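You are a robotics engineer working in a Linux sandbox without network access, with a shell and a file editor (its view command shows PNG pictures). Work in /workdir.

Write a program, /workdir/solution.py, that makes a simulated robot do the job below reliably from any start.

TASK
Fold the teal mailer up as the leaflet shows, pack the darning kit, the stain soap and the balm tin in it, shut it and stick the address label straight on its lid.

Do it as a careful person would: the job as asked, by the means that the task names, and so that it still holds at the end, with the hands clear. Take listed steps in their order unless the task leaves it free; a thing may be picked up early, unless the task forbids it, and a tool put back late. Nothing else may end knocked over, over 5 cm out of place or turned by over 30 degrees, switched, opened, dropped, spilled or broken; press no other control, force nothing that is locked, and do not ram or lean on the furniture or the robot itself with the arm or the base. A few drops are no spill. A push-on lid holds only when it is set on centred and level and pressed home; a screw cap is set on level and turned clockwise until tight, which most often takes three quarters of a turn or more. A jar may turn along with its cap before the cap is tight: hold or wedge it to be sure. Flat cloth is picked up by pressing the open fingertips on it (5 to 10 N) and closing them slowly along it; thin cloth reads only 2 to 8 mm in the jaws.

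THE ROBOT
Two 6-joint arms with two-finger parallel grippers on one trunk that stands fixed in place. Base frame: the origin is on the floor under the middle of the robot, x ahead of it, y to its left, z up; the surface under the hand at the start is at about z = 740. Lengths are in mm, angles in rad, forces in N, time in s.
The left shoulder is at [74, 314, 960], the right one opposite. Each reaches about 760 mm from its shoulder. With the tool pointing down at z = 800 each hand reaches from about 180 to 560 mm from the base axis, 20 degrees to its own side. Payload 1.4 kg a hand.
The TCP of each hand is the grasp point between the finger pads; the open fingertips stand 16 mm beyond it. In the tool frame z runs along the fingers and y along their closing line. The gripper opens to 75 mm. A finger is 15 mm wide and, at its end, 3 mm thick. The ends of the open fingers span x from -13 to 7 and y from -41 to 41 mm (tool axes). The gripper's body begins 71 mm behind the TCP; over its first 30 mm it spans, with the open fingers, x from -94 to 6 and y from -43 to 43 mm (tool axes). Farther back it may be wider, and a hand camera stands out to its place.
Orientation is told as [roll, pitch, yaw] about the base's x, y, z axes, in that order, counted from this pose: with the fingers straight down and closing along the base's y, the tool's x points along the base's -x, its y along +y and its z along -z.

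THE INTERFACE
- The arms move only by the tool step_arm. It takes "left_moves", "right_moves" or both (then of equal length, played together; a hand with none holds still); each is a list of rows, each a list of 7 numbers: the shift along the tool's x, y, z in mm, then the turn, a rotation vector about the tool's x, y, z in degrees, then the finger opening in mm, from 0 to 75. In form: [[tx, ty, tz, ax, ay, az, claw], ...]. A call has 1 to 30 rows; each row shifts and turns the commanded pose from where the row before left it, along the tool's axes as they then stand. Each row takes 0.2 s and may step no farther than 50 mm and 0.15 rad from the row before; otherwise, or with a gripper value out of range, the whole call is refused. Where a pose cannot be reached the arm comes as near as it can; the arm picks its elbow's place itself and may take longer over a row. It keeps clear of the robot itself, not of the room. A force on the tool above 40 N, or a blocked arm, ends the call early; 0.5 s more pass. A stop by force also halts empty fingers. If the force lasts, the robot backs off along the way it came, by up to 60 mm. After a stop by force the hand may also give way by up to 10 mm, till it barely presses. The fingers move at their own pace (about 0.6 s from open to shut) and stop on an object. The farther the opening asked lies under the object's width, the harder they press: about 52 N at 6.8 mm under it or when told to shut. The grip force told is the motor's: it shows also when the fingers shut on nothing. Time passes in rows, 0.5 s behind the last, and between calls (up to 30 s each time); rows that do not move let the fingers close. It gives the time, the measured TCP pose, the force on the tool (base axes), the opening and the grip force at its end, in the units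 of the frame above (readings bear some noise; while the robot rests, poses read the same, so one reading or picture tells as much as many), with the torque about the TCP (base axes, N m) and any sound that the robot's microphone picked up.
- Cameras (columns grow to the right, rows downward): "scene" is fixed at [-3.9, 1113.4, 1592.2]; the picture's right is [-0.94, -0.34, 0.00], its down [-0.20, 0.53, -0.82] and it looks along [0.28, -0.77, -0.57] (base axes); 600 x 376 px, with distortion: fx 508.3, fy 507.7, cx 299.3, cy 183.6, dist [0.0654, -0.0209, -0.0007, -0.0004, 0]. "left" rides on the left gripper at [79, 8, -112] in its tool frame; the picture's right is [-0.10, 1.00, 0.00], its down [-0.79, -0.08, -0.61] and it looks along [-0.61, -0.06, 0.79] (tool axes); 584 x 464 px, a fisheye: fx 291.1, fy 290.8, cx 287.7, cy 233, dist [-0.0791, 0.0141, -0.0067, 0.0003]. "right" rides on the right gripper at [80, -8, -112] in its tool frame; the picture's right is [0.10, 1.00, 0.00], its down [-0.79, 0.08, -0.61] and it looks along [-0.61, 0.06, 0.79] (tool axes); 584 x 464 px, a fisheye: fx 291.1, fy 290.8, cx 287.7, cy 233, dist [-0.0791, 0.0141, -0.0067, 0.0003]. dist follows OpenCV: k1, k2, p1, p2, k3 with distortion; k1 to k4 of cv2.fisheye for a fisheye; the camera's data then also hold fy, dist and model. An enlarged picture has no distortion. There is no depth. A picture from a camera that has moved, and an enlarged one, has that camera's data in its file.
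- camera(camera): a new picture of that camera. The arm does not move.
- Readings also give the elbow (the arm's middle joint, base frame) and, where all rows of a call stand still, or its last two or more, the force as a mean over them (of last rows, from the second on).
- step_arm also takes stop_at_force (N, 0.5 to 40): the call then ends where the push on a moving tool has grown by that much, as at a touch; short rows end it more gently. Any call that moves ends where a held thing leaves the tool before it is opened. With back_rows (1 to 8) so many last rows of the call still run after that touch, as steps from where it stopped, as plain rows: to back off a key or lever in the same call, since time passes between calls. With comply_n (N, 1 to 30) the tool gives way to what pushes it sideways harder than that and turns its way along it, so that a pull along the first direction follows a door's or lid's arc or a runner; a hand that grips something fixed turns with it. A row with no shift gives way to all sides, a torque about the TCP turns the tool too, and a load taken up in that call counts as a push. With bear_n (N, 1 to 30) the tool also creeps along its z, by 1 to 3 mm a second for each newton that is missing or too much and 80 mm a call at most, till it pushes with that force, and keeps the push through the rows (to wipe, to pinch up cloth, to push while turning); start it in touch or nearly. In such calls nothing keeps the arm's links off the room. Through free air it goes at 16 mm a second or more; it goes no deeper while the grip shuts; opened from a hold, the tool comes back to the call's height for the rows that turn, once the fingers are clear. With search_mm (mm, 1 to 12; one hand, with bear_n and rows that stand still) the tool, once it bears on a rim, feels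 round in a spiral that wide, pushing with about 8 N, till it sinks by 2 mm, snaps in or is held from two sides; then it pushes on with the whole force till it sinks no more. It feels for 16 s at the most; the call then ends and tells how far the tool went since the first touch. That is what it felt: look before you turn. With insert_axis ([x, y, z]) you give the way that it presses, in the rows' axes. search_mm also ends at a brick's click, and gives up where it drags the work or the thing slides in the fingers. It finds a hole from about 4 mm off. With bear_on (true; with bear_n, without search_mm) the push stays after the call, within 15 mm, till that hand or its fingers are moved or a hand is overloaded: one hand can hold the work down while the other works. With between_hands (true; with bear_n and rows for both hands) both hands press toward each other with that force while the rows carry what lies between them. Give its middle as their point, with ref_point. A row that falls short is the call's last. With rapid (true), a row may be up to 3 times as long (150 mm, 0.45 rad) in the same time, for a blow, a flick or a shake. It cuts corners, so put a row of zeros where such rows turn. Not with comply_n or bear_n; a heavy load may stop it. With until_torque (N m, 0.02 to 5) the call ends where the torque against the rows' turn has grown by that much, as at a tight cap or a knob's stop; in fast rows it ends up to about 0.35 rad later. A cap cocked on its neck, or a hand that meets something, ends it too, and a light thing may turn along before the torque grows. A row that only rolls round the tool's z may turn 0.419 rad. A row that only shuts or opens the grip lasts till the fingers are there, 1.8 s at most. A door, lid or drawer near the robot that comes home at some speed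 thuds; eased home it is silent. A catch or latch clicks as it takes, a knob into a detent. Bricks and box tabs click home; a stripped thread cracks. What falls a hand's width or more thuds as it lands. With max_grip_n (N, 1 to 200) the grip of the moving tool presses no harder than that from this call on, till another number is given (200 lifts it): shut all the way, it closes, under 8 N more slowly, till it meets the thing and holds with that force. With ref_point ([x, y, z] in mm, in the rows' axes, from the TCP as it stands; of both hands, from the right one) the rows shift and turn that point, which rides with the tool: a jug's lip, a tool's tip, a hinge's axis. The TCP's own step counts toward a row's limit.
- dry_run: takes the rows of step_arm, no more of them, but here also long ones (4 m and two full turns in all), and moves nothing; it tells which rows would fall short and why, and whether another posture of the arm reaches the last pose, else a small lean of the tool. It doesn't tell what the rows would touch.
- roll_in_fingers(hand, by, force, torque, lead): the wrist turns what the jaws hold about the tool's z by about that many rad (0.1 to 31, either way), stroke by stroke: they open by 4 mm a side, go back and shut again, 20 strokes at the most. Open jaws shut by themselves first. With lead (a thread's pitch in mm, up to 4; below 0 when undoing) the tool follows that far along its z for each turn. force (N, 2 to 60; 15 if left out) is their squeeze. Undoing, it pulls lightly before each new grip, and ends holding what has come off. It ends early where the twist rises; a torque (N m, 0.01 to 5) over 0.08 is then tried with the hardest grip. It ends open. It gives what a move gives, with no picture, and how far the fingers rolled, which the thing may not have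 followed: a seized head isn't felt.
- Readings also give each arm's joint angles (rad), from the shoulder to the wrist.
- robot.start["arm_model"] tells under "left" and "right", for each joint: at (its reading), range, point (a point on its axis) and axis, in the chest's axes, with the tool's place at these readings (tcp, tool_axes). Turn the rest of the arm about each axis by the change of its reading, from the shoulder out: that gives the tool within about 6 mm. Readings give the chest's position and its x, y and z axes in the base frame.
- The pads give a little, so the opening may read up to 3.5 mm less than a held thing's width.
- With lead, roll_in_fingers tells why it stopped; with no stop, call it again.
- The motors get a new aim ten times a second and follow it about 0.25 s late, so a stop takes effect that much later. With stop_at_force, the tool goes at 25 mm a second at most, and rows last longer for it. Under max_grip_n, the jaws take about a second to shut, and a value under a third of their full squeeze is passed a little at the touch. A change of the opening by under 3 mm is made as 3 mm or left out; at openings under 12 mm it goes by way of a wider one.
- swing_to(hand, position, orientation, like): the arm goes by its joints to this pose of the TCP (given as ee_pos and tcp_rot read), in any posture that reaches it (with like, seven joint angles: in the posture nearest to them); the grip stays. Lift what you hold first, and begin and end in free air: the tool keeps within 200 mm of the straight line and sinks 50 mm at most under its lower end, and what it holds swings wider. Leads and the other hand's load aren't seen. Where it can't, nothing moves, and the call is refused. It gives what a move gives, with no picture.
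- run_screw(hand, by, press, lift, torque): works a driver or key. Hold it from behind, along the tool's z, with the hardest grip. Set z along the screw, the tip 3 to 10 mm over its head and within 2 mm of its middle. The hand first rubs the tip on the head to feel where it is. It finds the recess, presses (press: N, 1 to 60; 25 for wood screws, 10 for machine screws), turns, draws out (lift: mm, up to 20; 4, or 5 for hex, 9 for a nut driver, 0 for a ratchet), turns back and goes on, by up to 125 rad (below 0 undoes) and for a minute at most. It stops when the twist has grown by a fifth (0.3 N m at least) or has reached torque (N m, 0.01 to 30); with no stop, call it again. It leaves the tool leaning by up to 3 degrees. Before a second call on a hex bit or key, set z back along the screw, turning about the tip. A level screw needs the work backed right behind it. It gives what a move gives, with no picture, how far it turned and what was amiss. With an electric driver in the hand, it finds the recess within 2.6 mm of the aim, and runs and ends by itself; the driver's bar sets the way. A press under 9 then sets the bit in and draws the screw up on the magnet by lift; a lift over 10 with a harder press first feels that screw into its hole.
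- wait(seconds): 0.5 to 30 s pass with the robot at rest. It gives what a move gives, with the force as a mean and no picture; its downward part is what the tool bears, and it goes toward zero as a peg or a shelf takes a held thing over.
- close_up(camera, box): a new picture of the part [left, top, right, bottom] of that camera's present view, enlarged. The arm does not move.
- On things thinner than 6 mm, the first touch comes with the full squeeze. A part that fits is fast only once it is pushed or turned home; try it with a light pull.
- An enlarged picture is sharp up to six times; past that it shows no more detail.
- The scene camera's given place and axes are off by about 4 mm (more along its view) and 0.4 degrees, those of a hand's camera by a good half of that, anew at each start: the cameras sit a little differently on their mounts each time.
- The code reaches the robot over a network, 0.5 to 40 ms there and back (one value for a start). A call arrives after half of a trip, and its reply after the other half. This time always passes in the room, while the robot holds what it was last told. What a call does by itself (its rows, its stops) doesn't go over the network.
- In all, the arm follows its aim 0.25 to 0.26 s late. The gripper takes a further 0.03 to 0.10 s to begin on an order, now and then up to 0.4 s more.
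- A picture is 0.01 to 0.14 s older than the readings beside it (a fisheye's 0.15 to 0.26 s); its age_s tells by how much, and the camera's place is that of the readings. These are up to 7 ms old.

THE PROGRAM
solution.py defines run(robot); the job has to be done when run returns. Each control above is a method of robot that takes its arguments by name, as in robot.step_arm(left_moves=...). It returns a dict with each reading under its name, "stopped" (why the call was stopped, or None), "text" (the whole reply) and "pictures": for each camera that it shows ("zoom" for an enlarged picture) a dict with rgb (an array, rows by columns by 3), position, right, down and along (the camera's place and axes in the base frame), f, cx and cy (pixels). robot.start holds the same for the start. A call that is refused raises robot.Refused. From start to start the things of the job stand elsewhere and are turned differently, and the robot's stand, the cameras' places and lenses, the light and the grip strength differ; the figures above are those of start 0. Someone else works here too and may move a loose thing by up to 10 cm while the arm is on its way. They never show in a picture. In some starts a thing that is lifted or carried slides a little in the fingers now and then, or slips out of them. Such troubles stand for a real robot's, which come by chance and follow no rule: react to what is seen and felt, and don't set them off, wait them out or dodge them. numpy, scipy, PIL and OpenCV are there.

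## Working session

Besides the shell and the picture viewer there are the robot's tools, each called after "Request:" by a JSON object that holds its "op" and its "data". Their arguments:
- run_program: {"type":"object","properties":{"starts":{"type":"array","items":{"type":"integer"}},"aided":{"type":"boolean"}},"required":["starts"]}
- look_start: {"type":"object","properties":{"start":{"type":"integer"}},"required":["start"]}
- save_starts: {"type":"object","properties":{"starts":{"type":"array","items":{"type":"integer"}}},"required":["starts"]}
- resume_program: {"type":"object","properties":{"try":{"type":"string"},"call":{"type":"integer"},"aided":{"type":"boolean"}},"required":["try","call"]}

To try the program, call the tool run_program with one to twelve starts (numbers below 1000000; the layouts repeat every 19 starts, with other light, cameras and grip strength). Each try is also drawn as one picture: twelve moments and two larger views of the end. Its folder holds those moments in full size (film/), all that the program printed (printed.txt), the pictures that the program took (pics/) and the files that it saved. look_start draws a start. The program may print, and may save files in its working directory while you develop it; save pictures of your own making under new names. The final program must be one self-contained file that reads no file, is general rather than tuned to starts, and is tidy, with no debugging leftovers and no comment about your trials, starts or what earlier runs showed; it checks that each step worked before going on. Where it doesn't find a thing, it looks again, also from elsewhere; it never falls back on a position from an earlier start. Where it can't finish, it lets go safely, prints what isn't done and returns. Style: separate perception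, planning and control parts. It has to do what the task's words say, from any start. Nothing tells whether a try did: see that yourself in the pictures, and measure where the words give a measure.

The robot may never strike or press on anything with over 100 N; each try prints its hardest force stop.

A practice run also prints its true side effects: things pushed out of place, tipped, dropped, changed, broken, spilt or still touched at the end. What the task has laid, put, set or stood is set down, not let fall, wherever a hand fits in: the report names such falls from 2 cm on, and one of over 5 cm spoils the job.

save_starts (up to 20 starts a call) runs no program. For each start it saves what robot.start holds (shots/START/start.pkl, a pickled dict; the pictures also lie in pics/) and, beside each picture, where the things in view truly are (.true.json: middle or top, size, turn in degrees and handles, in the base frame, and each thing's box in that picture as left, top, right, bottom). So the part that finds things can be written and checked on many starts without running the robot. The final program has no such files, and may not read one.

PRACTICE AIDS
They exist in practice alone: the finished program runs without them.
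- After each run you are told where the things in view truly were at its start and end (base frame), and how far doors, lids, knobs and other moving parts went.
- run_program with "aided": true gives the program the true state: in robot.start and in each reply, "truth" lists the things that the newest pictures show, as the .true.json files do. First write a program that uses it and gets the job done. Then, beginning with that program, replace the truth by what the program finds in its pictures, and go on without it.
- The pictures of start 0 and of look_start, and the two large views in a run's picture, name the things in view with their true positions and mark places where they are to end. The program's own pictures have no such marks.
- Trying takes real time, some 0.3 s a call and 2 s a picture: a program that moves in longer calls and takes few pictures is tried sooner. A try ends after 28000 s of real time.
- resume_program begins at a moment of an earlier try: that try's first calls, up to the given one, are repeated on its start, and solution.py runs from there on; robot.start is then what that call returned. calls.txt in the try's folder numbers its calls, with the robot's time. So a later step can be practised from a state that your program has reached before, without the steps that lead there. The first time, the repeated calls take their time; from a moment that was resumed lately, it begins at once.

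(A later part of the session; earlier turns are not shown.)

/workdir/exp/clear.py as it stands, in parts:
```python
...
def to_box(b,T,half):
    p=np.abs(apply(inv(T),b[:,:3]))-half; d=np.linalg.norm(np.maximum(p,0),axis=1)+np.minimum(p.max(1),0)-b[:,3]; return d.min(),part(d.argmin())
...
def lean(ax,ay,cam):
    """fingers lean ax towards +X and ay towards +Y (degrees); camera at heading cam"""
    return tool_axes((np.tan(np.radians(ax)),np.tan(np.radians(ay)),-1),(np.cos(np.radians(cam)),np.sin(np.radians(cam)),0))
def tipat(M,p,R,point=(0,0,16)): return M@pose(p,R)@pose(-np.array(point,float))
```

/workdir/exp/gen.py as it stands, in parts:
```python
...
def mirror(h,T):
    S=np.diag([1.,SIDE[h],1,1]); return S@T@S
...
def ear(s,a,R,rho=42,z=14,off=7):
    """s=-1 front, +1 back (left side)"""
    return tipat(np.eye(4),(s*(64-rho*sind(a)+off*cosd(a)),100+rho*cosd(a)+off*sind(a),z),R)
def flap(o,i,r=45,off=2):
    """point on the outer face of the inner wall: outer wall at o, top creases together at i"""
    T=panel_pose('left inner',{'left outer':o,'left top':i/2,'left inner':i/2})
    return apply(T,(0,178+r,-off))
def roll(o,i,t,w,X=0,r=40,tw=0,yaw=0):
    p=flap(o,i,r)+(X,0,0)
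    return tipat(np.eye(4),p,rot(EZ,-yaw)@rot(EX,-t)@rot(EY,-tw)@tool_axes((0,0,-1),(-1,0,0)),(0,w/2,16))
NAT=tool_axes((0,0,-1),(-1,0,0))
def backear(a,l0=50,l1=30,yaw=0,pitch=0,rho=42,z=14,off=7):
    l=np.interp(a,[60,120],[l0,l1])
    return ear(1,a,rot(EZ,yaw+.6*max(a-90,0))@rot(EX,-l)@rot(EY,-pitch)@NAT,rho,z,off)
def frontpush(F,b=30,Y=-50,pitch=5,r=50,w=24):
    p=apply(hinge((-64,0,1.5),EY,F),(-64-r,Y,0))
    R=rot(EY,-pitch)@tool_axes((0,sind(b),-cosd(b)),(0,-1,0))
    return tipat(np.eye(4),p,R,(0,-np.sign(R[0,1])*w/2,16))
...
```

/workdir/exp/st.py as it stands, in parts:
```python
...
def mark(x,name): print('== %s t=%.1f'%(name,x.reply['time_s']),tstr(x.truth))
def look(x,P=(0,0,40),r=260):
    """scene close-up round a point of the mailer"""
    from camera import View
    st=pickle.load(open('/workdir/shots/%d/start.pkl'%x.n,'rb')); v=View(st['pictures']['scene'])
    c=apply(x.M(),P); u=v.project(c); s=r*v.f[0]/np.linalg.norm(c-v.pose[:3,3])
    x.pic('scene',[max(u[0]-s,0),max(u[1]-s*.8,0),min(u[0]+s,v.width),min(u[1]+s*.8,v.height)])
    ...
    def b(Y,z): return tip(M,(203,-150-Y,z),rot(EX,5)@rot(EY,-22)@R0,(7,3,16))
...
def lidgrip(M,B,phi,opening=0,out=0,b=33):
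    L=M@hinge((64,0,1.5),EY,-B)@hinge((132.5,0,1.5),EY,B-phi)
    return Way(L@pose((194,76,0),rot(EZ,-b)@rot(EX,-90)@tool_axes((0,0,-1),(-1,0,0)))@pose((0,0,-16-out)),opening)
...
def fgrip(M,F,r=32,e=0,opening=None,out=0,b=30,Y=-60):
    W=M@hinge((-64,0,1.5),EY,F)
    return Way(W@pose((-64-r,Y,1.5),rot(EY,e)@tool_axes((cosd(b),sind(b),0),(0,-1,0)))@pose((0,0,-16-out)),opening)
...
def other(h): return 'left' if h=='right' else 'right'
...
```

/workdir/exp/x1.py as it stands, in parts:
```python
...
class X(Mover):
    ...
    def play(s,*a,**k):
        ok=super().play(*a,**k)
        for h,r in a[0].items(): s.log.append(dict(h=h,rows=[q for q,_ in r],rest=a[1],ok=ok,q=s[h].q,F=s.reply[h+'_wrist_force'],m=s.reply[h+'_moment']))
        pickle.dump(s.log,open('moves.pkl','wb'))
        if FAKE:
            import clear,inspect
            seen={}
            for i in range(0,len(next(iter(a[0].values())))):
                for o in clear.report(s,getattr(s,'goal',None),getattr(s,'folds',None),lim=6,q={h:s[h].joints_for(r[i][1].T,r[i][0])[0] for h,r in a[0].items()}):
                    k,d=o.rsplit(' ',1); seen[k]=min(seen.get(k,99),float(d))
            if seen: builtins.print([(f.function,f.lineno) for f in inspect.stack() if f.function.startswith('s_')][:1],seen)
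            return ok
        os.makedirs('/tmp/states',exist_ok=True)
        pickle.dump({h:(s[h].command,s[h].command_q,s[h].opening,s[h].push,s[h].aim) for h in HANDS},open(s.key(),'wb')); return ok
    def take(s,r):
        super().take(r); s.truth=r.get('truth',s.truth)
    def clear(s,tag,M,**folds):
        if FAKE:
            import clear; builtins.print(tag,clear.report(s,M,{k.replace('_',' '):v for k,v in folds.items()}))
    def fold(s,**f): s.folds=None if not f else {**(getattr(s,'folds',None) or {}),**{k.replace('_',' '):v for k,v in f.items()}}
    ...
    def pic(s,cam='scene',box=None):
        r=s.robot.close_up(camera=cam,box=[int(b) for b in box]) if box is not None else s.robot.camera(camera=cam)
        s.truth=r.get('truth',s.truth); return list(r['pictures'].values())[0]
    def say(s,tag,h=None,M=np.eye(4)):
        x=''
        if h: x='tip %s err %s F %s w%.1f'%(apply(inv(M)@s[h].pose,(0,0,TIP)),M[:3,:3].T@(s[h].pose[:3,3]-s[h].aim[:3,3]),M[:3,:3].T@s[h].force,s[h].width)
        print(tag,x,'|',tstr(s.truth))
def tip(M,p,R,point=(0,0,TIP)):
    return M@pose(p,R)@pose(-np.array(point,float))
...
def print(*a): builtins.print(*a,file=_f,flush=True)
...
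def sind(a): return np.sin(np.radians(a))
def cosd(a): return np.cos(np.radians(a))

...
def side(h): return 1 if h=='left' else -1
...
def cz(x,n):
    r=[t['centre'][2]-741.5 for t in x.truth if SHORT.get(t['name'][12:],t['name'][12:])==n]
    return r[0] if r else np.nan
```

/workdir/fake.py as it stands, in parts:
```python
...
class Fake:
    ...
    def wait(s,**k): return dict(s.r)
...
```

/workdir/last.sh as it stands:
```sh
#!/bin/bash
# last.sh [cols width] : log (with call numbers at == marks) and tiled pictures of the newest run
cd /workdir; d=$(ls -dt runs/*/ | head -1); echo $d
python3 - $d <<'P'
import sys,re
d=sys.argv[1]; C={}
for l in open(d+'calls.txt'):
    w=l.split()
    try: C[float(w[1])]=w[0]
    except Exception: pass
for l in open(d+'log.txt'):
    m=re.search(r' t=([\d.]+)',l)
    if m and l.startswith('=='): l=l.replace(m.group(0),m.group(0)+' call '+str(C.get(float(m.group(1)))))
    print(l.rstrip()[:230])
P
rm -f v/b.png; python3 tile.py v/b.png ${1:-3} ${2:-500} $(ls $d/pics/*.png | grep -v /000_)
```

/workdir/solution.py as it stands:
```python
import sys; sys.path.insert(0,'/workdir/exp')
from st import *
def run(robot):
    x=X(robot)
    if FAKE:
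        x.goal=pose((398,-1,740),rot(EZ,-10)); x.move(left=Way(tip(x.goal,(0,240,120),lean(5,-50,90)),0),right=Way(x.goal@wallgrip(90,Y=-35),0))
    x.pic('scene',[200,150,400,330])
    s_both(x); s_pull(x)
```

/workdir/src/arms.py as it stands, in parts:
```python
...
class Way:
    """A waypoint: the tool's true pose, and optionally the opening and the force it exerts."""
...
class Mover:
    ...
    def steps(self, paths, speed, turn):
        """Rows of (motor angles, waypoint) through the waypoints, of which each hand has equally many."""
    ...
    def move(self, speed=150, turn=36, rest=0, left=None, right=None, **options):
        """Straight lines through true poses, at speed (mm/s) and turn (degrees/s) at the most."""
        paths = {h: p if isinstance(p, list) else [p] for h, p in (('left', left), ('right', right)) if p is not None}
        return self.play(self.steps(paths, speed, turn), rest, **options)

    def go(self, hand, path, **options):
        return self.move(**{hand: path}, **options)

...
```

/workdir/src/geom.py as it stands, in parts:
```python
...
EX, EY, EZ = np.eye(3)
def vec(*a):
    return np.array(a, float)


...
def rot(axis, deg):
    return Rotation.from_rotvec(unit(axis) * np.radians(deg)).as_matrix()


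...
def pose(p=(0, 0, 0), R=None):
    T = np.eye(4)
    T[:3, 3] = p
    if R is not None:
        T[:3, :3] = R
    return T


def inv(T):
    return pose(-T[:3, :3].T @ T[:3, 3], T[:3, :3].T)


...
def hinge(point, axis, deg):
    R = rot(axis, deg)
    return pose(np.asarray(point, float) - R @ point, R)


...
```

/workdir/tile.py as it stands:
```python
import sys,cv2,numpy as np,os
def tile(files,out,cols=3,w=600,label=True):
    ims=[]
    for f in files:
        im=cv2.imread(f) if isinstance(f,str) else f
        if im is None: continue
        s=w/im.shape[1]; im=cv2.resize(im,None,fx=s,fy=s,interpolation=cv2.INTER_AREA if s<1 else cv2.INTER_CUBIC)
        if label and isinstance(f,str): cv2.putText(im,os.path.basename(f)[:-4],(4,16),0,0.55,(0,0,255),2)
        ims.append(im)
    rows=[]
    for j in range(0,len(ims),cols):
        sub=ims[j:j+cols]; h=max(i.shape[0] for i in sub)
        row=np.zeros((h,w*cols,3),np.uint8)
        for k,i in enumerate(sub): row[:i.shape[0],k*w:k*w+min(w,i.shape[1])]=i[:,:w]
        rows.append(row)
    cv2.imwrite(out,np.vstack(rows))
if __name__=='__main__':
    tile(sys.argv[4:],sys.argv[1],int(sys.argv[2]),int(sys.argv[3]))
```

```bash
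cd /workdir
cat exp/clear.py fake.py; cat src/geom.py | grep -n "def \|class " 
```

```text
from mailer import *
import cv2
def hand_balls(w):
    B=[]
    for s in (1,-1):
        for z,x0,t in ((-15,-30,9),(-28,-46,13),(-42,-66,17),(-58,-90,22)):
            for x in np.linspace(7-t/2,x0+t/2,max(2,int((7-x0)/t)+1)): B.append((x,s*(w/2+t/2)*(1 if w<40 else (w/2+t*.35)/(w/2+t/2)),z,t/2))
    B+=[(x,y,-86,16) for x in (-80,-56,-32,-9) for y in (-28,0,28)]
    B+=[(-44,0,z,31) for z in (-115,-140,-166)]+[(-44,0,-100,33)]
    B+=[(79,0,-112,19),(25,0,-100,6),(50,0,-106,6)]
    return np.array(B,float)
HS=1
def balls(arm,q=None,w=None):
    q=arm.joints_for(arm.aim,arm.q)[0] if q is None else q
    T,P,A=arm.chain.frames(q); H=hand_balls(arm.opening if w is None else w); Tt=arm.true_at(q); D=Tt@inv(T)
    W=apply(T,(-44,0,-166)); a=A[4]*np.sign(A[4]@np.cross(A[3],P[3]-W))*HS
    L=[(*(W+a*s),31) for s in (38,68)]+[(*(W+(P[3]-W)*s),34) for s in (.5,1)]+[(*(P[3]+(P[2]-P[3])*s),36) for s in np.linspace(0,1,8)]+[(*(P[2]+(P[1]-P[2])*s),40) for s in np.linspace(0,.8,5)]
    L=np.array(L)
    return np.r_[np.c_[apply(Tt,H[:,:3]),H[:,3]],np.c_[apply(D,L[:,:3]),L[:,3]]]
def part(i):
    n=len(hand_balls(0)); return 'finger' if i<n-19 else 'body' if i<n-7 else 'motor' if i<n-3 else 'cam' if i<n else 'wrist' if i<n+5 else 'arm'
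def between(a,b):
    d=np.linalg.norm(a[:,None,:3]-b[None,:,:3],axis=2)-a[:,None,3]-b[None,:,3]; i,j=np.unravel_index(d.argmin(),d.shape); return d[i,j],part(i)+'-'+part(j)
def to_box(b,T,half):
    p=np.abs(apply(inv(T),b[:,:3]))-half; d=np.linalg.norm(np.maximum(p,0),axis=1)+np.minimum(p.max(1),0)-b[:,3]; return d.min(),part(d.argmin())
def _planes(n):
    O=cv2.convexHull(PANELS[n][3][:,:2].astype(np.float32))[:,0].astype(float); D=np.roll(O,-1,0)-O
    N=np.c_[D[:,1],-D[:,0]]; N/=np.linalg.norm(N,axis=1)[:,None]; c=(N*O).sum(1)
    if (N@O.mean(0)-c).max()>0: N,c=-N,-c
    return N,c
PLANES={n:_planes(n) for n in PANELS}
def to_panel(b,M,folds,name,T=None):
    p=apply(inv(M@panel_pose(name,folds) if T is None else T),b[:,:3]); N,c=PLANES[name]
    e=np.maximum((p[:,:2]@N.T-c).max(1),0)
    d=np.hypot(e,p[:,2]-1.5)-1.5-b[:,3]; return d.min(),part(d.argmin())
def report(x,M=None,folds=None,lim=12,q=None):
    B={h:balls(x[h],None if q is None else q.get(h)) for h in SIDE}; o=[]
    d,p=between(B['left'],B['right'])
    if d<25: o.append('arms %s %.0f'%(p,d))
    for h,b in B.items():
        d,p=to_box(b[:-5],pose((50,0,889)),vec(100,420,30))
        if d<lim: o.append('%s %s beam %.0f'%(h,p,d))
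        d=b[:,2]-b[:,3]-740
        if d.min()<3: o.append('%s %s table %.0f'%(h,part(d.argmin()),d.min()))
        for n in PANELS if folds is not None else ():
            d,p=to_panel(b,M,folds,n)
            if d<(lim if p!='finger' else 2): o.append('%s %s/%s %.0f'%(h,p,n,d))
    return o

class Ideal:
    def __init__(s,ch): s.chain=ch; s.opening=0
    def true_at(s,q): return s.chain.fk(q)
def quality(ch,T,w=0):
    """joint margin (rad), beam clearance, table clearance"""
    q=ch.solve(T)
    if q is None: return -9,0,0
    b=balls(Ideal(ch),q,w); return ch.margin(q),to_box(b[:-5],pose((50,0,889)),vec(100,420,30))[0],(b[:,2]-b[:,3]-740).min()

from functools import lru_cache
_hb=hand_balls
hand_balls=lru_cache(None)(lambda w:_hb(w))
_CH={}
def chain(h):
    if not _CH:
        from off import CH; _CH.update(CH)
    return _CH[h]
@lru_cache(None)
def _panels(f): return {n:panel_pose(n,dict(f)) for n in PANELS}
def score(M,folds,hands,touch=(),why=False,boxes=()):
    """hands: {h:(T,opening)}; smallest of all clearances (mm), joint margin counted 60 mm/rad"""
    B={}; o=[]
    for h,(T,w) in hands.items():
        q=chain(h).solve(T)
        if q is None: return (-200,h+' far') if why else -200
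        m=np.minimum(q-chain(h).range[:,0],chain(h).range[:,1]-q)
        o.append((60*m.min(),'%s j%d'%(h,m.argmin()+1))); b=B[h]=balls(Ideal(chain(h)),q,w)
        o.append((60*(q[2]-.45),h+' stretched'))
        o.append((to_box(b[:-5],pose((50,0,889)),vec(100,420,30))[0]-10,h+' beam'))
        nf=len(hand_balls(w))-19; bb=b.copy(); bb[:nf,3]-=8
        o.append(((bb[:,2]-bb[:,3]-740).min()+4,h+' table'))
        for T,half in boxes: o.append((to_box(b,T,half)[0],h+' box'))
        for n,P in _panels(tuple(sorted(folds.items()))).items() if folds is not None else ():
            d,p=to_panel(b[nf:] if (h,n) in touch or n in touch or n=='base' else bb,M,folds,n,M@P); o.append((d,'%s/%s'%(h,n)))
    if len(B)==2: d,p=between(B['left'],B['right']); o.append((d-20,'arms '+p))
    return min(o) if why else min(o)[0]
def design(f,lo,hi,n=600,seed=0,x0=None):
    """f(x) -> list of score() arguments"""
    r=np.random.default_rng(seed); lo,hi=np.array(lo,float),np.array(hi,float)
    def val(x,floor=-1e9):
        S=[]
        for a in f(x):
            S.append(score(*a))
            if S[-1]<floor: return S[-1]
        return min(S)+.02*np.mean(S)
    best=(-1e9,None) if x0 is None else (val(np.array(x0,float)),np.array(x0,float))
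    for i in range(n):
        x=r.uniform(lo,hi) if i<n/3 and (x0 is None or i%2) else np.clip(best[1]+r.normal(size=len(lo))*(hi-lo)*.2*(1-i/n)*(r.random(len(lo))<.6),lo,hi)
        v=val(x,best[0]-2)
        if v>best[0]: best=v,x
    print(np.round(best[1],2).tolist(),[(round(d),t) for d,t in (score(*a,why=True) if len(a)==4 else score(*a[:4],True,*a[5:]) for a in f(best[1]))])
    return best[1]
def lean(ax,ay,cam):
    """fingers lean ax towards +X and ay towards +Y (degrees); camera at heading cam"""
    return tool_axes((np.tan(np.radians(ax)),np.tan(np.radians(ay)),-1),(np.cos(np.radians(cam)),np.sin(np.radians(cam)),0))
def tipat(M,p,R,point=(0,0,16)): return M@pose(p,R)@pose(-np.array(point,float))
"""offline kinematic check of solution.py (no physics)"""
import sys,pickle,json,runpy,os,numpy as np
sys.path.insert(0,'/workdir/src')
from geom import *
class Fake:
    def __init__(s,n):
        s.start=pickle.load(open(f'/workdir/shots/{n}/start.pkl','rb')); st=s.start
        st['truth']=json.load(open(f'/workdir/shots/{n}/pics/000_scene.true.json'))['things']
        s.ch={h:Chain(st['arm_model'][h],np.array(st['chest position'])) for h in('left','right')}
        s.r=dict(st); s.T={h:pose(st[h+'_ee_pos'],from_rpy(st[h+'_tcp_rot'])) for h in s.ch}; s.q={h:np.array(st[h+'_joint angles'])[Chain.USED] for h in s.ch}; s.n=0; s.t=0
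    def step_arm(s,left_moves=None,right_moves=None,**k):
        s.n+=1; s.t+=.5+.2*len(left_moves or right_moves)
        for h,rows in(('left',left_moves),('right',right_moves)):
            for r in rows or []:
                assert np.linalg.norm(r[:3])<=50 and np.linalg.norm(r[3:6])<=8.59,r
                s.T[h]=s.T[h]@pose(r[:3],exp_rot(np.radians(r[3:6]))); s.q[h]=s.ch[h].ik(s.T[h],s.q[h])[0]; s.r[h+'_gripper_width']=r[6]
            s.r[h+'_ee_pos']=s.T[h][:3,3]; s.r[h+'_tcp_rot']=to_rpy(s.T[h][:3,:3]); s.r[h+'_joint angles']=np.insert(s.q[h],2,0)
        s.r['time_s']=s.t
        return dict(s.r)
    def wait(s,**k): return dict(s.r)
    def camera(s,camera,**k): s.n+=1; return {'pictures':{camera:s.start['pictures'][camera]}}
    close_up=camera
os.makedirs('/tmp/fake',exist_ok=True); os.chdir('/tmp/fake')
f=Fake(int(sys.argv[1]) if len(sys.argv)>1 else 9)
try: runpy.run_path('/workdir/solution.py')['run'](f); print('ok',f.n,'calls',round(f.t),'s')
except Exception as e:
    import traceback; tb=[t for t in traceback.extract_tb(e.__traceback__) if 'arms.py' not in t.filename][1:]
    print('FAIL',repr(e),[(os.path.basename(t.filename),t.lineno) for t in tb])
8:def vec(*a):
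12:def unit(v):
16:def rot(axis, deg):
20:def rotvec(R):
24:def exp_rot(w):
32:def pose(p=(0, 0, 0), R=None):
40:def inv(T):
44:def apply(T, P):
48:def shifted(T, d):
52:def hinge(point, axis, deg):
57:def blend(A, B, s):
62:def gap(A, B):
68:def heading(T):
72:def wrap(deg, period=360.0):
76:def tool_axes(along, camera_side):
83:def from_rpy(rpy):
87:def to_rpy(R):
91:class Chain:
95:    def __init__(self, model, chest):
96:        def pick(key):
104:    def solve(self, T):
114:        def planar(v, ahead=out0):
135:    def frames(self, q):
145:    def fk(self, q):
148:    def jacobian(self, q):
152:    def ik(self, T, q0, steps=40):
166:    def margin(self, q):
```

```bash
cd /workdir && python3 - <<'E'
import re
s=open('exp/clear.py').read()
s=s.replace("""        d=b[:,2]-b[:,3]-740
        if d.min()<3""","""        for t in x.truth or []:
            if t['name']=='label feeder':
                d,p=to_box(b,pose(t['centre'],rot(EZ,t['yaw'])),vec(60,60,40))
                if d<lim: o.append('%s %s feeder %.0f'%(h,p,d))
        d=b[:,2]-b[:,3]-740
        if d.min()<3""")
open('exp/clear.py','w').write(s)
E
cat > exp/sc.py <<'E'
from st import *
def hold(G,B,force=0):
    """left hand on the lid, pushing along the back wall"""
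    return Way(lidgrip(G,B,B).T,push=G[:3,:3]@vec(-cosd(B),0,-sind(B))*force)
def c_front(x,G=pose((400,10,740),rot(EZ,33))):
    x.goal=G; Mt=G@hinge((64,0,0),EY,32)
    x.go('left',[lidgrip(G,98,100),lidgrip(G,78,78)]+[lidgrip(G@hinge((64,0,0),EY,t),72,72) for t in (12,22,32)],rest=2,speed=80,turn=20); x.say('tipped','left',G)
    x.go('right',[fgrip(Mt,0,32,18,75,70),fgrip(Mt,0,32,18)],rest=1)
    x.go('right',fgrip(Mt,0,32,18,0),rest=2); x.say('pinch','right',G)
    S=((20,40),(8,65),(0,85))
    x.move(right=[fgrip(G@hinge((64,0,0),EY,t),F) for t,F in S]+[Way(push=(0,0,-5))],left=[hold(G@hinge((64,0,0),EY,t),72) for t,F in S]+[hold(G,72,16)],rest=2,turn=25)
    x.say('down','right',G); x.say('down','left',G); look(x,(0,0,60)); mark(x,'front 85')
def c_over(x,G=pose((400,10,740),rot(EZ,33)),hold_s=15):
    x.goal=G; M=x.M(); x.fold(back=72,front=88)
    def w(F,f,r=50,w=24): return Way(M@frontpush(F,30,-55,5,r,w),w,M[:3,:3]@(vec(sind(F),0,cosd(F))*f+vec(0,0,-3)*(f>0)))
    for P in ([w(88,5,38,12),w(95,7,46,14)],[w(110,8)],[w(125,8)],[w(142,9)]):
        x.go('right',P,speed=70,rest=2); x.say('front','right',M)
    look(x,(0,0,60)); x.take(x.robot.wait(seconds=hold_s)); x.say('held','left',M)
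    x.go('right',[w(125,4),w(100,2),w(80,0),w(72,0,110)],speed=100,rest=2); x.fold(); mark(x,'front done')
def c_place(x,G=pose((410,60,740),rot(EZ,-3))):
    M=x.M(); x.go('right',Way(tip(M,(-60,-200,170),lean(10,20,200)),0))
    x.goal=G; x.go('left',[hold(M,80),hold(G,86),hold(G,88,18)],speed=70,turn=20,rest=2); x.say('placed','left',G); look(x,(0,0,60)); mark(x,'placed')
def sweep2(x,h,name,M,end=165,hold=10):
    if name=='front':
        def e(a,**k): return M@mirror(h,ear(-1,a,lean(10,-30,160),**k))
        A0=[e(-45,rho=80,z=110),e(-45,rho=70,z=35),e(-45,rho=54)]
    else:
        def e(a,z=28,**k): return M@mirror(h,backear(a,40,25,0,15,z=z,**k))
        A0=[e(40,rho=110,z=100),e(5,rho=100,z=50),e(-16,rho=85),e(-22,rho=50)]
    x.go(h,[Way(A0[0],0)]+A0[1:],rest=1); x.say('at',h,M); x.fold()
    x.go(h,[e(a) for a in (-10,20,50,75,100,125,145,end)],speed=70,rest=2); x.say(name+' ear',h,M)
    x.take(x.robot.wait(seconds=hold))
    x.go(h,[e(135),e(110),e(85),e(70,off=15),e(70,rho=60,off=60,z=80)],speed=100,rest=2); look(x,(0,0,40),200); mark(x,name+' ear')
def c_ears(x,h='right'):
    for n in ('front','back'):
        x.fold(back=88,front=72); sweep2(x,h,n,x.M())
def rollway(M,h,o,i,t,w,X=-10,r=42,fw=10,yaw=0,f=0):
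    R=rot(EY,-fw)@rot(EX,-t)@rot(EZ,-yaw)@NAT
    T=tipat(np.eye(4),flap(o,i,r)+(X,0,0),R,(7*sind(yaw)*np.interp(i,[90,130],[0,1]),w/2,16))
    a=o+i
    return Way(M@mirror(h,T),w,M[:3,:3]@vec(0,-side(h)*sind(a),cosd(a))*f)
def c_present(x,h='right',tilt=13,pivot=159,z=45):
    M=x.M(); o=other(h); A=x[o].aim; s=side(h); push=x[o].push
    def u(Y,z): return Way(M@mirror(h,tip(np.eye(4),(-10,Y,z),rot(EZ,15)@rot(EX,-52)@rot(EY,-10)@NAT,(0,37.5,16))),75)
    x.go(h,[u(270,100),u(258,z)])
    x.go(o,[Way(push=(0,0,0)),M@hinge((0,-s*pivot,0),EX,s*tilt)@inv(M)@A],rest=2,turn=15); x.say('rolled',o,M); look(x,(0,s*120,40),200); print('height',cz(x,h[0]+'i'))
    x.go(h,u(198,z),rest=1,speed=80); x.say('under',h,M)
    x.go(o,[A,Way(push=push)],rest=1,turn=15); x.say('back',o,M); mark(x,'presented')
def c_roll(x,h='right'):
    M=x.M()
    def r(*a,**k): return rollway(M,h,*a,**k)
    for P in ([r(45,0,40,60,f=2),r(70,0,28,50,f=2),r(90,0,15,40,f=2)],[r(90,30,20,30,-20,f=4),r(90,55,18,14,-30,45,10,30,f=5),r(90,68,10,14,-35,48,5,80,f=5)],[r(90,70,8,75,-35,48,5,85,f=5)],[r(90,85,5,75,-35,48,28,88,f=5)]):
        x.go(h,P,speed=70,rest=2); x.say('roll',h,M)
    look(x,(0,side(h)*80,60),160); mark(x,'straddled')
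def c_lock(x,h='right'):
    M=x.M()
    def r(*a,**k): return rollway(M,h,*a,**k)
    for P in ([r(90,92,5,32,-35,48,30,90,f=5)],[r(90,120,0,30,-35,48,25,90,f=6)],[r(90,150,-5,28,-35,48,15,90,f=6)],[r(90,175,-10,27,-35,48,10,90,f=7)],[r(90,182,-10,27,-35,48,10,90,f=14)]):
        x.go(h,P,speed=70,rest=2); x.say('lock',h,M); print('   ',[l for l in x.reply['text'].split('\n') if 'sound' in l or 'click' in l])
    look(x,(0,side(h)*80,60),160); mark(x,'locked')
E
cat > solution.py <<'E'
import sys; sys.path.insert(0,'/workdir/exp')
from sc import *
def run(robot):
    x=X(robot)
    if FAKE:
        x.goal=pose((435,15,740),rot(EZ,-8)); x.move(left=lidgrip(x.goal,100,102),right=Way(tip(x.goal,(-30,-250,110),lean(30,15,270)),0))
    x.pic('scene',[200,150,400,330])
    c_front(x); c_over(x); c_place(x); c_ears(x); c_present(x); c_roll(x); c_lock(x)
E
sed -i "s/f.function.startswith('s_')/f.function[:2] in ('s_','c_')/" exp/x1.py; python3 fake.py
```

```text
[('c_over', 17)] {'left finger/lid': -3.0, 'left finger/tuck': -1.0, 'left finger/left wing': -3.0, 'right finger/front': -1.0}
[('c_over', 17)] {'left finger/lid': -3.0, 'left finger/tuck': -1.0, 'left finger/left wing': -3.0, 'right finger/front': -1.0}
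[('c_over', 17)] {'left finger/lid': -3.0, 'left finger/tuck': -1.0, 'left finger/left wing': -3.0}
[('c_over', 17)] {'left finger/lid': -3.0, 'left finger/tuck': -1.0, 'left finger/left wing': -3.0}
[('c_over', 19)] {'left finger/lid': -3.0, 'left finger/tuck': -1.0, 'left finger/left wing': -3.0}
[('c_ears', 36)] {'left finger/lid': -3.0, 'left finger/tuck': -1.0, 'left finger/left wing': -3.0, 'right finger/right front ear': -1.0}
[('c_ears', 36)] {'left finger/lid': -3.0, 'left finger/tuck': -1.0, 'left finger/left wing': -3.0}
[('c_present', 45)] {'right finger feeder': 6.0}
[('c_present', 46)] {'right finger feeder': 6.0}
FAIL NameError("name 'tipat' is not defined") [('solution.py', 8), ('sc.py', 52), ('sc.py', 51), ('sc.py', 39)]
```

```bash
cd /workdir && sed -i '1a from clear import tipat' exp/sc.py && sed -i 's/pose((410,60,740),rot(EZ,-3))/pose((405,68,740),rot(EZ,-3))/' exp/sc.py && python3 fake.py | grep -v "left finger/lid"
```

```text
ok 40 calls 81 s
```

Request:
{"op": "resume_program", "data": {"try": "029_start9", "call": 26, "aided": true}}

```text
start 9: the program crashed; ended at 121 s after 13 calls; force stops 0; side effects: care parcel lid is still touched; care parcel left dust is still touched; picture: runs/038_start9/film.png
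truly, at the start (base frame, mm): teal mailer middle [436.0, 37.0, 741.0], turned -104.0 degrees; darning kit middle [434.0, 381.0, 748.0], turned -53.0 degrees; teal mailer inside top [440.0, 36.0, 743.0], turned -104.0 degrees; stain soap middle [655.0, 276.0, 748.0], turned -172.0 degrees; balm tin middle [629.0, 367.0, 748.0], turned 85.0 degrees; address label middle [432.0, -355.0, 815.0], turned -90.0 degrees; teal mailer left front ear middle [373.0, 185.0, 741.0], turned to -0.0 degrees (shut 90.0, open 0.0); label feeder middle [470.0, -354.0, 777.0], turned -90.0 degrees; teal mailer left wall top middle [478.0, 207.0, 741.0], turned to 0.0 degrees (shut 90.0, open 0.0); teal mailer left inner wall middle [486.0, 243.0, 741.0], turned to 0.0 degrees (shut 90.0, open 0.0); teal mailer left outer wall middle [469.0, 171.0, 741.0], turned to 0.0 degrees (shut 90.0, open 0.0); teal mailer front wall middle [341.0, 60.0, 741.0], turned to 0.0 degrees (shut 90.0, open 0.0); teal mailer right inner wall middle [385.0, -168.0, 741.0], turned to 0.0 degrees (shut 90.0, open 0.0); teal mailer left back ear middle [560.0, 139.0, 741.0], turned to 0.0 degrees (shut 90.0, open 0.0); teal mailer right wall top middle [394.0, -133.0, 741.0], turned to 0.0 degrees (shut 90.0, open 0.0); teal mailer right front ear middle [311.0, -65.0, 741.0], turned to -0.0 degrees (shut 90.0, open 0.0)
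truly, at the end (base frame, mm): teal mailer middle [423.0, 3.0, 742.0], turned -53.0 degrees; darning kit middle [434.0, 381.0, 748.0], turned -53.0 degrees; teal mailer inside top [426.0, 6.0, 744.0], turned -53.0 degrees; stain soap middle [655.0, 276.0, 748.0], turned -172.0 degrees; balm tin middle [629.0, 367.0, 748.0], turned 85.0 degrees; address label middle [432.0, -355.0, 815.0], turned -90.0 degrees; teal mailer left lid wing middle [437.0, 163.0, 865.0], turned to -2.6 degrees (shut 90.0, open 0.0); teal mailer lid middle [507.0, 69.0, 866.0], turned to 4.0 degrees (shut 90.0, open 0.0); teal mailer front wall middle [367.0, -39.0, 776.0], turned to 80.0 degrees (shut 90.0, open 0.0); teal mailer right front ear middle [445.0, -141.0, 776.0], turned to -1.1 degrees (shut 90.0, open 0.0); teal mailer left back ear middle [405.0, 152.0, 772.0], turned to 0.3 degrees (shut 90.0, open 0.0); teal mailer tuck flap middle [529.0, 86.0, 954.0], turned to 0.0 degrees (shut 90.0, open 0.0); teal mailer back wall middle [484.0, 50.0, 774.0], turned to 69.0 degrees (shut 90.0, open 0.0); teal mailer right outer wall middle [506.0, -106.0, 744.0], turned to 0.0 degrees (shut 90.0, open 0.0); teal mailer left outer wall middle [340.0, 113.0, 741.0], turned to 0.5 degrees (shut 90.0, open 0.0); teal mailer right wall top middle [529.0, -136.0, 744.0], turned to 0.8 degrees (shut 90.0, open 0.0)
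truly, parts that move: teal mailer left front ear turns from 90 (shut) to 0 (open) degrees: -0 at the start, -0 to 1.3 on the way, 1.2 at the end; teal mailer left wall top turns from 90 (shut) to 0 (open) degrees: 0 at the start, 0 to 0.4 on the way, 0.4 at the end; teal mailer left inner wall turns from 90 (shut) to 0 (open) degrees: 0 at the start, 0 to 0 on the way, -0 at the end; teal mailer left outer wall turns from 90 (shut) to 0 (open) degrees: 0 at the start, 0 to 1.7 on the way, 0.5 at the end; teal mailer front wall turns from 90 (shut) to 0 (open) degrees: 0 at the start, 0 to 135.1 on the way, 80 at the end; teal mailer right inner wall turns from 90 (shut) to 0 (open) degrees: 0 at the start, 0 to 0.6 on the way, 0.6 at the end; teal mailer left back ear turns from 90 (shut) to 0 (open) degrees: 0 at the start, -1.2 to 0.3 on the way, 0.3 at the end; teal mailer right wall top turns from 90 (shut) to 0 (open) degrees: 0 at the start, 0 to 0.8 on the way, 0.8 at the end
Traceback (most recent call last):
  File "solution.py", line 8, in run
    c_front(x); c_over(x); c_place(x); c_ears(x); c_present(x); c_roll(x); c_lock(x)
                           ~~~~~~~^^^
  File "/workdir/exp/sc.py", line 22, in c_place
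    M=x.M(); x.go('right',Way(tip(M,(-60,-200,170),lean(10,20,200)),0))
             ~~~~^^^^^^^^^^^^^^^^^^^^^^^^^^^^^^^^^^^^^^^^^^^^^^^^^^^^^^
  File "/workdir/src/arms.py", line 157, in go
    return self.move(**{hand: path}, **options)
           ~~~~~~~~~^^^^^^^^^^^^^^^^^^^^^^^^^^^
  File "/workdir/src/arms.py", line 154, in move
    return self.play(self.steps(paths, speed, turn), rest, **options)
                     ~~~~~~~~~~^^^^^^^^^^^^^^^^^^^^
  File "/workdir/src/arms.py", line 122, in steps
    raise Trouble(f'the {h} hand cannot reach {np.round(way.T[:3, 3])} {np.round(q[h], 2)}')
arms.Trouble: the right hand cannot reach [ 497. -199.  925.] [ 0.1  1.   0.6  1.6  1.2 -0.8]
```

```bash
cd /workdir && ./last.sh 3 500
```

```text
runs/038_start9/
tipped tip [165.5  74.1  88.9] err [-0.  -1.8  5.2] F [-2.7  0.4  1. ] w2.3 | [416.0, 1.0, 769.0] 35 t23 B=64.2 L=-0.7 lbe=0.3 lo=1.7 lt=0.4 lw=1 rfe=1.1
pinch tip [-71.2 -60.1  85.8] err [-0.3 -0.  -0.2] F [-2.9 -0.6  1.8] w5.0 | [423.0, 6.0, 769.0] 36 t25 B=66.5 F=18.1 L=-0.5 lbe=0.3 lfe=1.2 lw=-0.9 rfe=1.1 ro=0.5 rt=0.8
down tip [-55.7 -61.5  43.3] err [10.5 -1.5  9.9] F [-1.8 -1.4  8.6] w5.0 | [423.0, 5.0, 741.0] 37 t0 B=70.9 F=76 L=2 lbe=0.3 lw=-2.4 rbe=-1.2 rfe=1.1 ro=0.5 rt=0.8
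down tip [109.2  80.  122.9] err [ 3.2  3.9 -1.4] F [ 5.9  0.2 16.1] w2.4 | [423.0, 5.0, 741.0] 37 t0 B=70.9 F=76 L=2 lbe=0.3 lw=-2.4 rbe=-1.2 rfe=1.1 ro=0.5 rt=0.8
== front 85 t=96.9 call 32 [423.0, 5.0, 741.0] 37 t0 B=70.9 F=76 L=2 lbe=0.3 lw=-2.4 rbe=-1.2 rfe=1.1 ro=0.5 rt=0.8
front tip [-46.2 -47.5  44.3] err [ 7.8  7.2 -4. ] F [-6.8  1.8  0.8] w15.5 | [427.0, 5.0, 742.0] 39 t1 B=70.8 F=94.9 L=3 lbe=0.3 lw=-4.5 rbe=-1.2 rfe=1.1 ro=0.5 rt=0.8
front tip [-27.8 -48.6  42.9] err [ 8.2  6.1 -7.4] F [-8.   2.4  1.7] w24.6 | [428.0, 4.0, 743.0] 39 t2 B=71.4 F=114.6 L=3.1 lbe=0.3 lw=-4.9 rbe=-1.2 rfe=1.1 ro=0.5 rt=0.8
front tip [-20.7 -49.4  34.3] err [  3.8   5.4 -10.2] F [-7.1  2.6  2.7] w24.6 | [428.0, 4.0, 742.0] 40 t0 B=69.8 F=129.2 L=3.1 lbe=0.3 lw=-5 rbe=-1.2 rfe=0.5 rt=0.8
front tip [-17.5 -49.4  31.3] err [-3.7  5.5 -3.3] F [-7.9  2.   9.3] w22.8 | [428.0, 4.0, 741.0] 40 t0 B=69.8 F=135.1 L=3.1 lbe=0.3 lw=-5.1 rbe=-1.2 rfe=-0.9 rt=0.8
held tip [101.5  89.8 123.1] err [ 5.7  3.5 -1.3] F [ 5.   0.3 15.5] w2.5 | [429.0, 4.0, 741.0] 40 t0 B=69.8 F=135.1 L=3.2 lbe=0.3 lw=-5.2 rbe=-1.2 rfe=-1.1 rt=0.8
== front done t=121.1 call 39 [423.0, 3.0, 742.0] 37 t1 B=69 F=80 L=4 lbe=0.3 lo=0.5 lw=-2.6 rfe=-1.1 rt=0.8
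```

View /workdir/v/b.png

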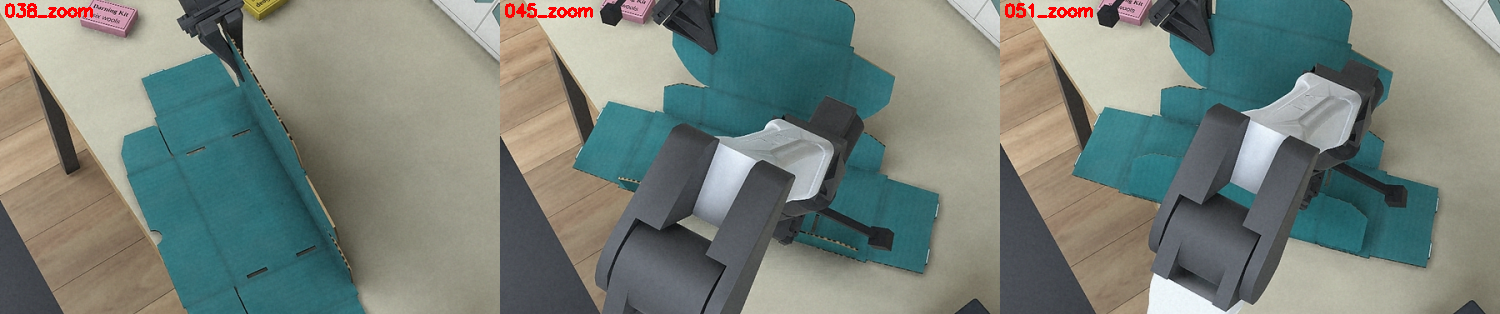

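```bash
cd /workdir
python3 - <<'E'
s=open('/workdir/exp/sc.py').read()
a=s.index('def c_place'); b=s.index('def sweep2')
s=s[:a]+'''def held(x):
    """pose of the left hand on the back wall's plane"""
    if FAKE: return inv(hinge((64,0,1.5),EY,-72))@lidgrip(np.eye(4),72,72).T
    return inv(x.M()@hinge((64,0,1.5),EY,-ang(x,'B')))@x['left'].pose
def hold2(G,g,B,force=0): return Way(G@hinge((64,0,1.5),EY,-B)@g,push=G[:3,:3]@vec(-cosd(B),0,-sind(B))*force)
def c_place(x,G=pose((405,68,740),rot(EZ,-3))):
    M=x.M(); x.go('right',Way(pose((330,-170,900),lean(10,10,200)),0)); x.go('left',Way(push=(0,0,0)),rest=2); look(x,(0,0,60)); M=x.M(); x.g=g=held(x)
    print('grip',g[:3,3]+16*g[:3,2],g[:3,2],g[:3,1])
    x.goal=G; x.go('left',[hold2(M,g,80),hold2(G,g,86),hold2(G,g,88,18)],speed=70,turn=20,rest=2); x.say('placed','left',G); look(x,(0,0,60)); mark(x,'placed')
'''+s[b:]
open('/workdir/exp/sc.py','w').write(s)
E
cat > solution.py <<'E'
import sys; sys.path.insert(0,'/workdir/exp')
from sc import *
def run(robot):
    x=X(robot)
    if FAKE:
        x.goal=pose((423,3,740),rot(EZ,37)); x.move(left=lidgrip(x.goal,72,72),right=Way(x.goal@frontpush(72,30,-55,5,110),24))
    x.pic('scene',[200,150,400,330])
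    c_place(x); c_ears(x); c_present(x); c_roll(x); c_lock(x)
E
python3 fake.py | grep -v "left finger/lid"
```

```text
ok 31 calls 60 s
```

Request:
{"op": "resume_program", "data": {"try": "038_start9", "call": 39, "aided": true}}

```text
start 9: the program crashed; ended at 172 s after 17 calls; force stops 0; side effects: care parcel lid is still touched; care parcel left dust is still touched; picture: runs/039_start9/film.png
truly, at the start (base frame, mm): teal mailer middle [436.0, 37.0, 741.0], turned -104.0 degrees; darning kit middle [434.0, 381.0, 748.0], turned -53.0 degrees; teal mailer inside top [440.0, 36.0, 743.0], turned -104.0 degrees; stain soap middle [655.0, 276.0, 748.0], turned -172.0 degrees; balm tin middle [629.0, 367.0, 748.0], turned 85.0 degrees; address label middle [432.0, -355.0, 815.0], turned -90.0 degrees; teal mailer left front ear middle [373.0, 185.0, 741.0], turned to -0.0 degrees (shut 90.0, open 0.0); label feeder middle [470.0, -354.0, 777.0], turned -90.0 degrees; teal mailer left wall top middle [478.0, 207.0, 741.0], turned to 0.0 degrees (shut 90.0, open 0.0); teal mailer left inner wall middle [486.0, 243.0, 741.0], turned to 0.0 degrees (shut 90.0, open 0.0); teal mailer left outer wall middle [469.0, 171.0, 741.0], turned to 0.0 degrees (shut 90.0, open 0.0); teal mailer front wall middle [341.0, 60.0, 741.0], turned to 0.0 degrees (shut 90.0, open 0.0); teal mailer right inner wall middle [385.0, -168.0, 741.0], turned to 0.0 degrees (shut 90.0, open 0.0); teal mailer left back ear middle [560.0, 139.0, 741.0], turned to 0.0 degrees (shut 90.0, open 0.0); teal mailer right wall top middle [394.0, -133.0, 741.0], turned to 0.0 degrees (shut 90.0, open 0.0); teal mailer right front ear middle [311.0, -65.0, 741.0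], turned to -0.0 degrees (shut 90.0, open 0.0)
truly, at the end (base frame, mm): teal mailer middle [402.0, 80.0, 748.0], turned -91.0 degrees; darning kit middle [434.0, 381.0, 748.0], turned -53.0 degrees; teal mailer inside top [406.0, 80.0, 749.0], turned -91.0 degrees; stain soap middle [655.0, 276.0, 748.0], turned -172.0 degrees; balm tin middle [629.0, 367.0, 748.0], turned 85.0 degrees; address label middle [432.0, -355.0, 815.0], turned -90.0 degrees; teal mailer left lid wing middle [501.0, 196.0, 861.0], turned to -4.4 degrees (shut 90.0, open 0.0); teal mailer right inner wall middle [398.0, -131.0, 751.0], turned to 1.2 degrees (shut 90.0, open 0.0); teal mailer lid middle [497.0, 79.0, 860.0], turned to 39.9 degrees (shut 90.0, open 0.0); teal mailer right wall top middle [399.0, -94.0, 749.0], turned to 1.1 degrees (shut 90.0, open 0.0); teal mailer left back ear middle [486.0, 208.0, 769.0], turned to 0.3 degrees (shut 90.0, open 0.0); teal mailer tuck flap middle [488.0, 79.0, 952.0], turned to 0.0 degrees (shut 90.0, open 0.0); teal mailer right outer wall middle [399.0, -57.0, 748.0], turned to 0.9 degrees (shut 90.0, open 0.0); teal mailer right front ear middle [335.0, -47.0, 787.0], turned to 3.3 degrees (shut 90.0, open 0.0); teal mailer back wall middle [484.0, 79.0, 770.0], turned to 61.5 degrees (shut 90.0, open 0.0); teal mailer right back ear middle [462.0, -38.0, 782.0], turned to 53.2 degrees (shut 90.0, open 0.0)
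truly, parts that move: teal mailer left front ear turns from 90 (shut) to 0 (open) degrees: -0 at the start, -0 to 1.3 on the way, 1.2 at the end; teal mailer left wall top turns from 90 (shut) to 0 (open) degrees: 0 at the start, 0 to 0.4 on the way, 0.4 at the end; teal mailer left inner wall turns from 90 (shut) to 0 (open) degrees: 0 at the start, 0 to 0 on the way, -0 at the end; teal mailer left outer wall turns from 90 (shut) to 0 (open) degrees: 0 at the start, 0 to 1.7 on the way, 0.8 at the end; teal mailer front wall turns from 90 (shut) to 0 (open) degrees: 0 at the start, 0 to 135.1 on the way, 79.9 at the end; teal mailer right inner wall turns from 90 (shut) to 0 (open) degrees: 0 at the start, 0 to 1.2 on the way, 1.2 at the end; teal mailer left back ear turns from 90 (shut) to 0 (open) degrees: 0 at the start, -1.2 to 0.3 on the way, 0.3 at the end; teal mailer right wall top turns from 90 (shut) to 0 (open) degrees: 0 at the start, 0 to 1.1 on the way, 1.1 at the end
Traceback (most recent call last):
  File "solution.py", line 8, in run
    c_place(x); c_ears(x); c_present(x); c_roll(x); c_lock(x)
                           ~~~~~~~~~^^^
  File "/workdir/exp/sc.py", line 53, in c_present
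    x.go(o,[Way(push=(0,0,0)),M@hinge((0,-s*pivot,0),EX,s*tilt)@inv(M)@A],rest=2,turn=15); x.say('rolled',o,M); look(x,(0,s*120,40),200); print('height',cz(x,h[0]+'i'))
    ~~~~^^^^^^^^^^^^^^^^^^^^^^^^^^^^^^^^^^^^^^^^^^^^^^^^^^^^^^^^^^^^^^^^^^^^^^^^^^^^^^^^^
  File "/workdir/src/arms.py", line 157, in go
    return self.move(**{hand: path}, **options)
           ~~~~~~~~~^^^^^^^^^^^^^^^^^^^^^^^^^^^
  File "/workdir/src/arms.py", line 154, in move
    return self.play(self.steps(paths, speed, turn), rest, **options)
                     ~~~~~~~~~~^^^^^^^^^^^^^^^^^^^^
  File "/workdir/src/arms.py", line 122, in steps
    raise Trouble(f'the {h} hand cannot reach {np.round(way.T[:3, 3])} {np.round(q[h], 2)}')
arms.Trouble: the left hand cannot reach [475. 199. 895.] [-0.1  0.9  1.1  1.6  0.4 -2. ]
```

```bash
cd /workdir && ./last.sh 3 500
```

```text
runs/039_start9/
grip [196.2  87.6   6.1] [-0.5 -0.8  0. ] [ 0. -0. -1.]
placed tip [ 66.7  88.3 130.3] err [ 2.6  0.7 -3.3] F [ 0.7 -1.8 17.3] w2.3 | [392.0, 69.0, 743.0] -4 t1 B=78.4 L=12 lbe=0.3 lo=0.8 lw=-1.3 rfe=-1.1 ri=0.6 rt=0.8
== placed t=131.1 call 45 [392.0, 69.0, 743.0] -4 t1 B=78.4 L=12 lbe=0.3 lo=0.8 lw=-1.3 rfe=-1.1 ri=0.6 rt=0.8
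   STOP None ["right hand out of reach, approached as far as the arm can: row 8 (row 8: the arm would meet the robot's body; short by 5.0 mm and 0.0 rad)"]
at tip [-117.6 -145.3   43.7] err [ 1.6  0.2 -0.7] F [ 1.6  1.4 -0.6] w0.0 | [392.0, 69.0, 743.0] -4 t1 B=78.3 L=12.1 lbe=0.3 lo=0.8 lw=-1.2 rfe=-1.1 ri=0.6 rt=0.8
   STOP None ["right hand out of reach, approached as far as the arm can: row 2 (row 2: the arm would meet the robot's body; short by 14.0 mm and 0.0 rad)"]
front ear tip [-112.3 -144.8   33.4] err [-3.2 -0.5 -3.3] F [-1.2 -1.   0.6] w0.0 | [392.0, 69.0, 743.0] -4 t1 B=78.3 F=79.9 L=12.1 lbe=0.3 lw=-1.2 rfe=-1.1 ri=0.6 rt=0.8
== front ear t=148.4 call 50 [399.0, 72.0, 744.0] -2 t2 B=77.6 L=13.3 lbe=0.3 lw=-2.6 rbe=-1.2 rfe=3.3 ri=1.2 ro=-2.1 rt=1.1
at tip [  87.4 -145.1   26.4] err [-1.8 -1.4 -1.5] F [-0.5 -0.5 -0.6] w0.0 | [398.0, 73.0, 744.0] -3 t1 B=77.4 L=13.5 lbe=0.3 lw=-1.6 rbe=-1 ri=1.2 ro=-2.1 rt=1.1
back ear tip [ 27.2 -87.2   5.8] err [-18.1 -24.6 -21.6] F [-5.3 -7.1 -0.5] w0.0 | [407.0, 76.0, 742.0] 2 t0 B=68.1 F=79.9 L=24.4 lbe=0.3 lw=-6.8 rbe=92.1 rfe=3.3 ri=1.2 ro=-1.9 rt=1.1
== back ear t=169.5 call 55 [402.0, 80.0, 748.0] -1 t6 L=39.1 lbe=0.3 lw=-4.4 rbe=53.2 rfe=3.3 ri=1.2 rt=1.1 rw=34.7
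```

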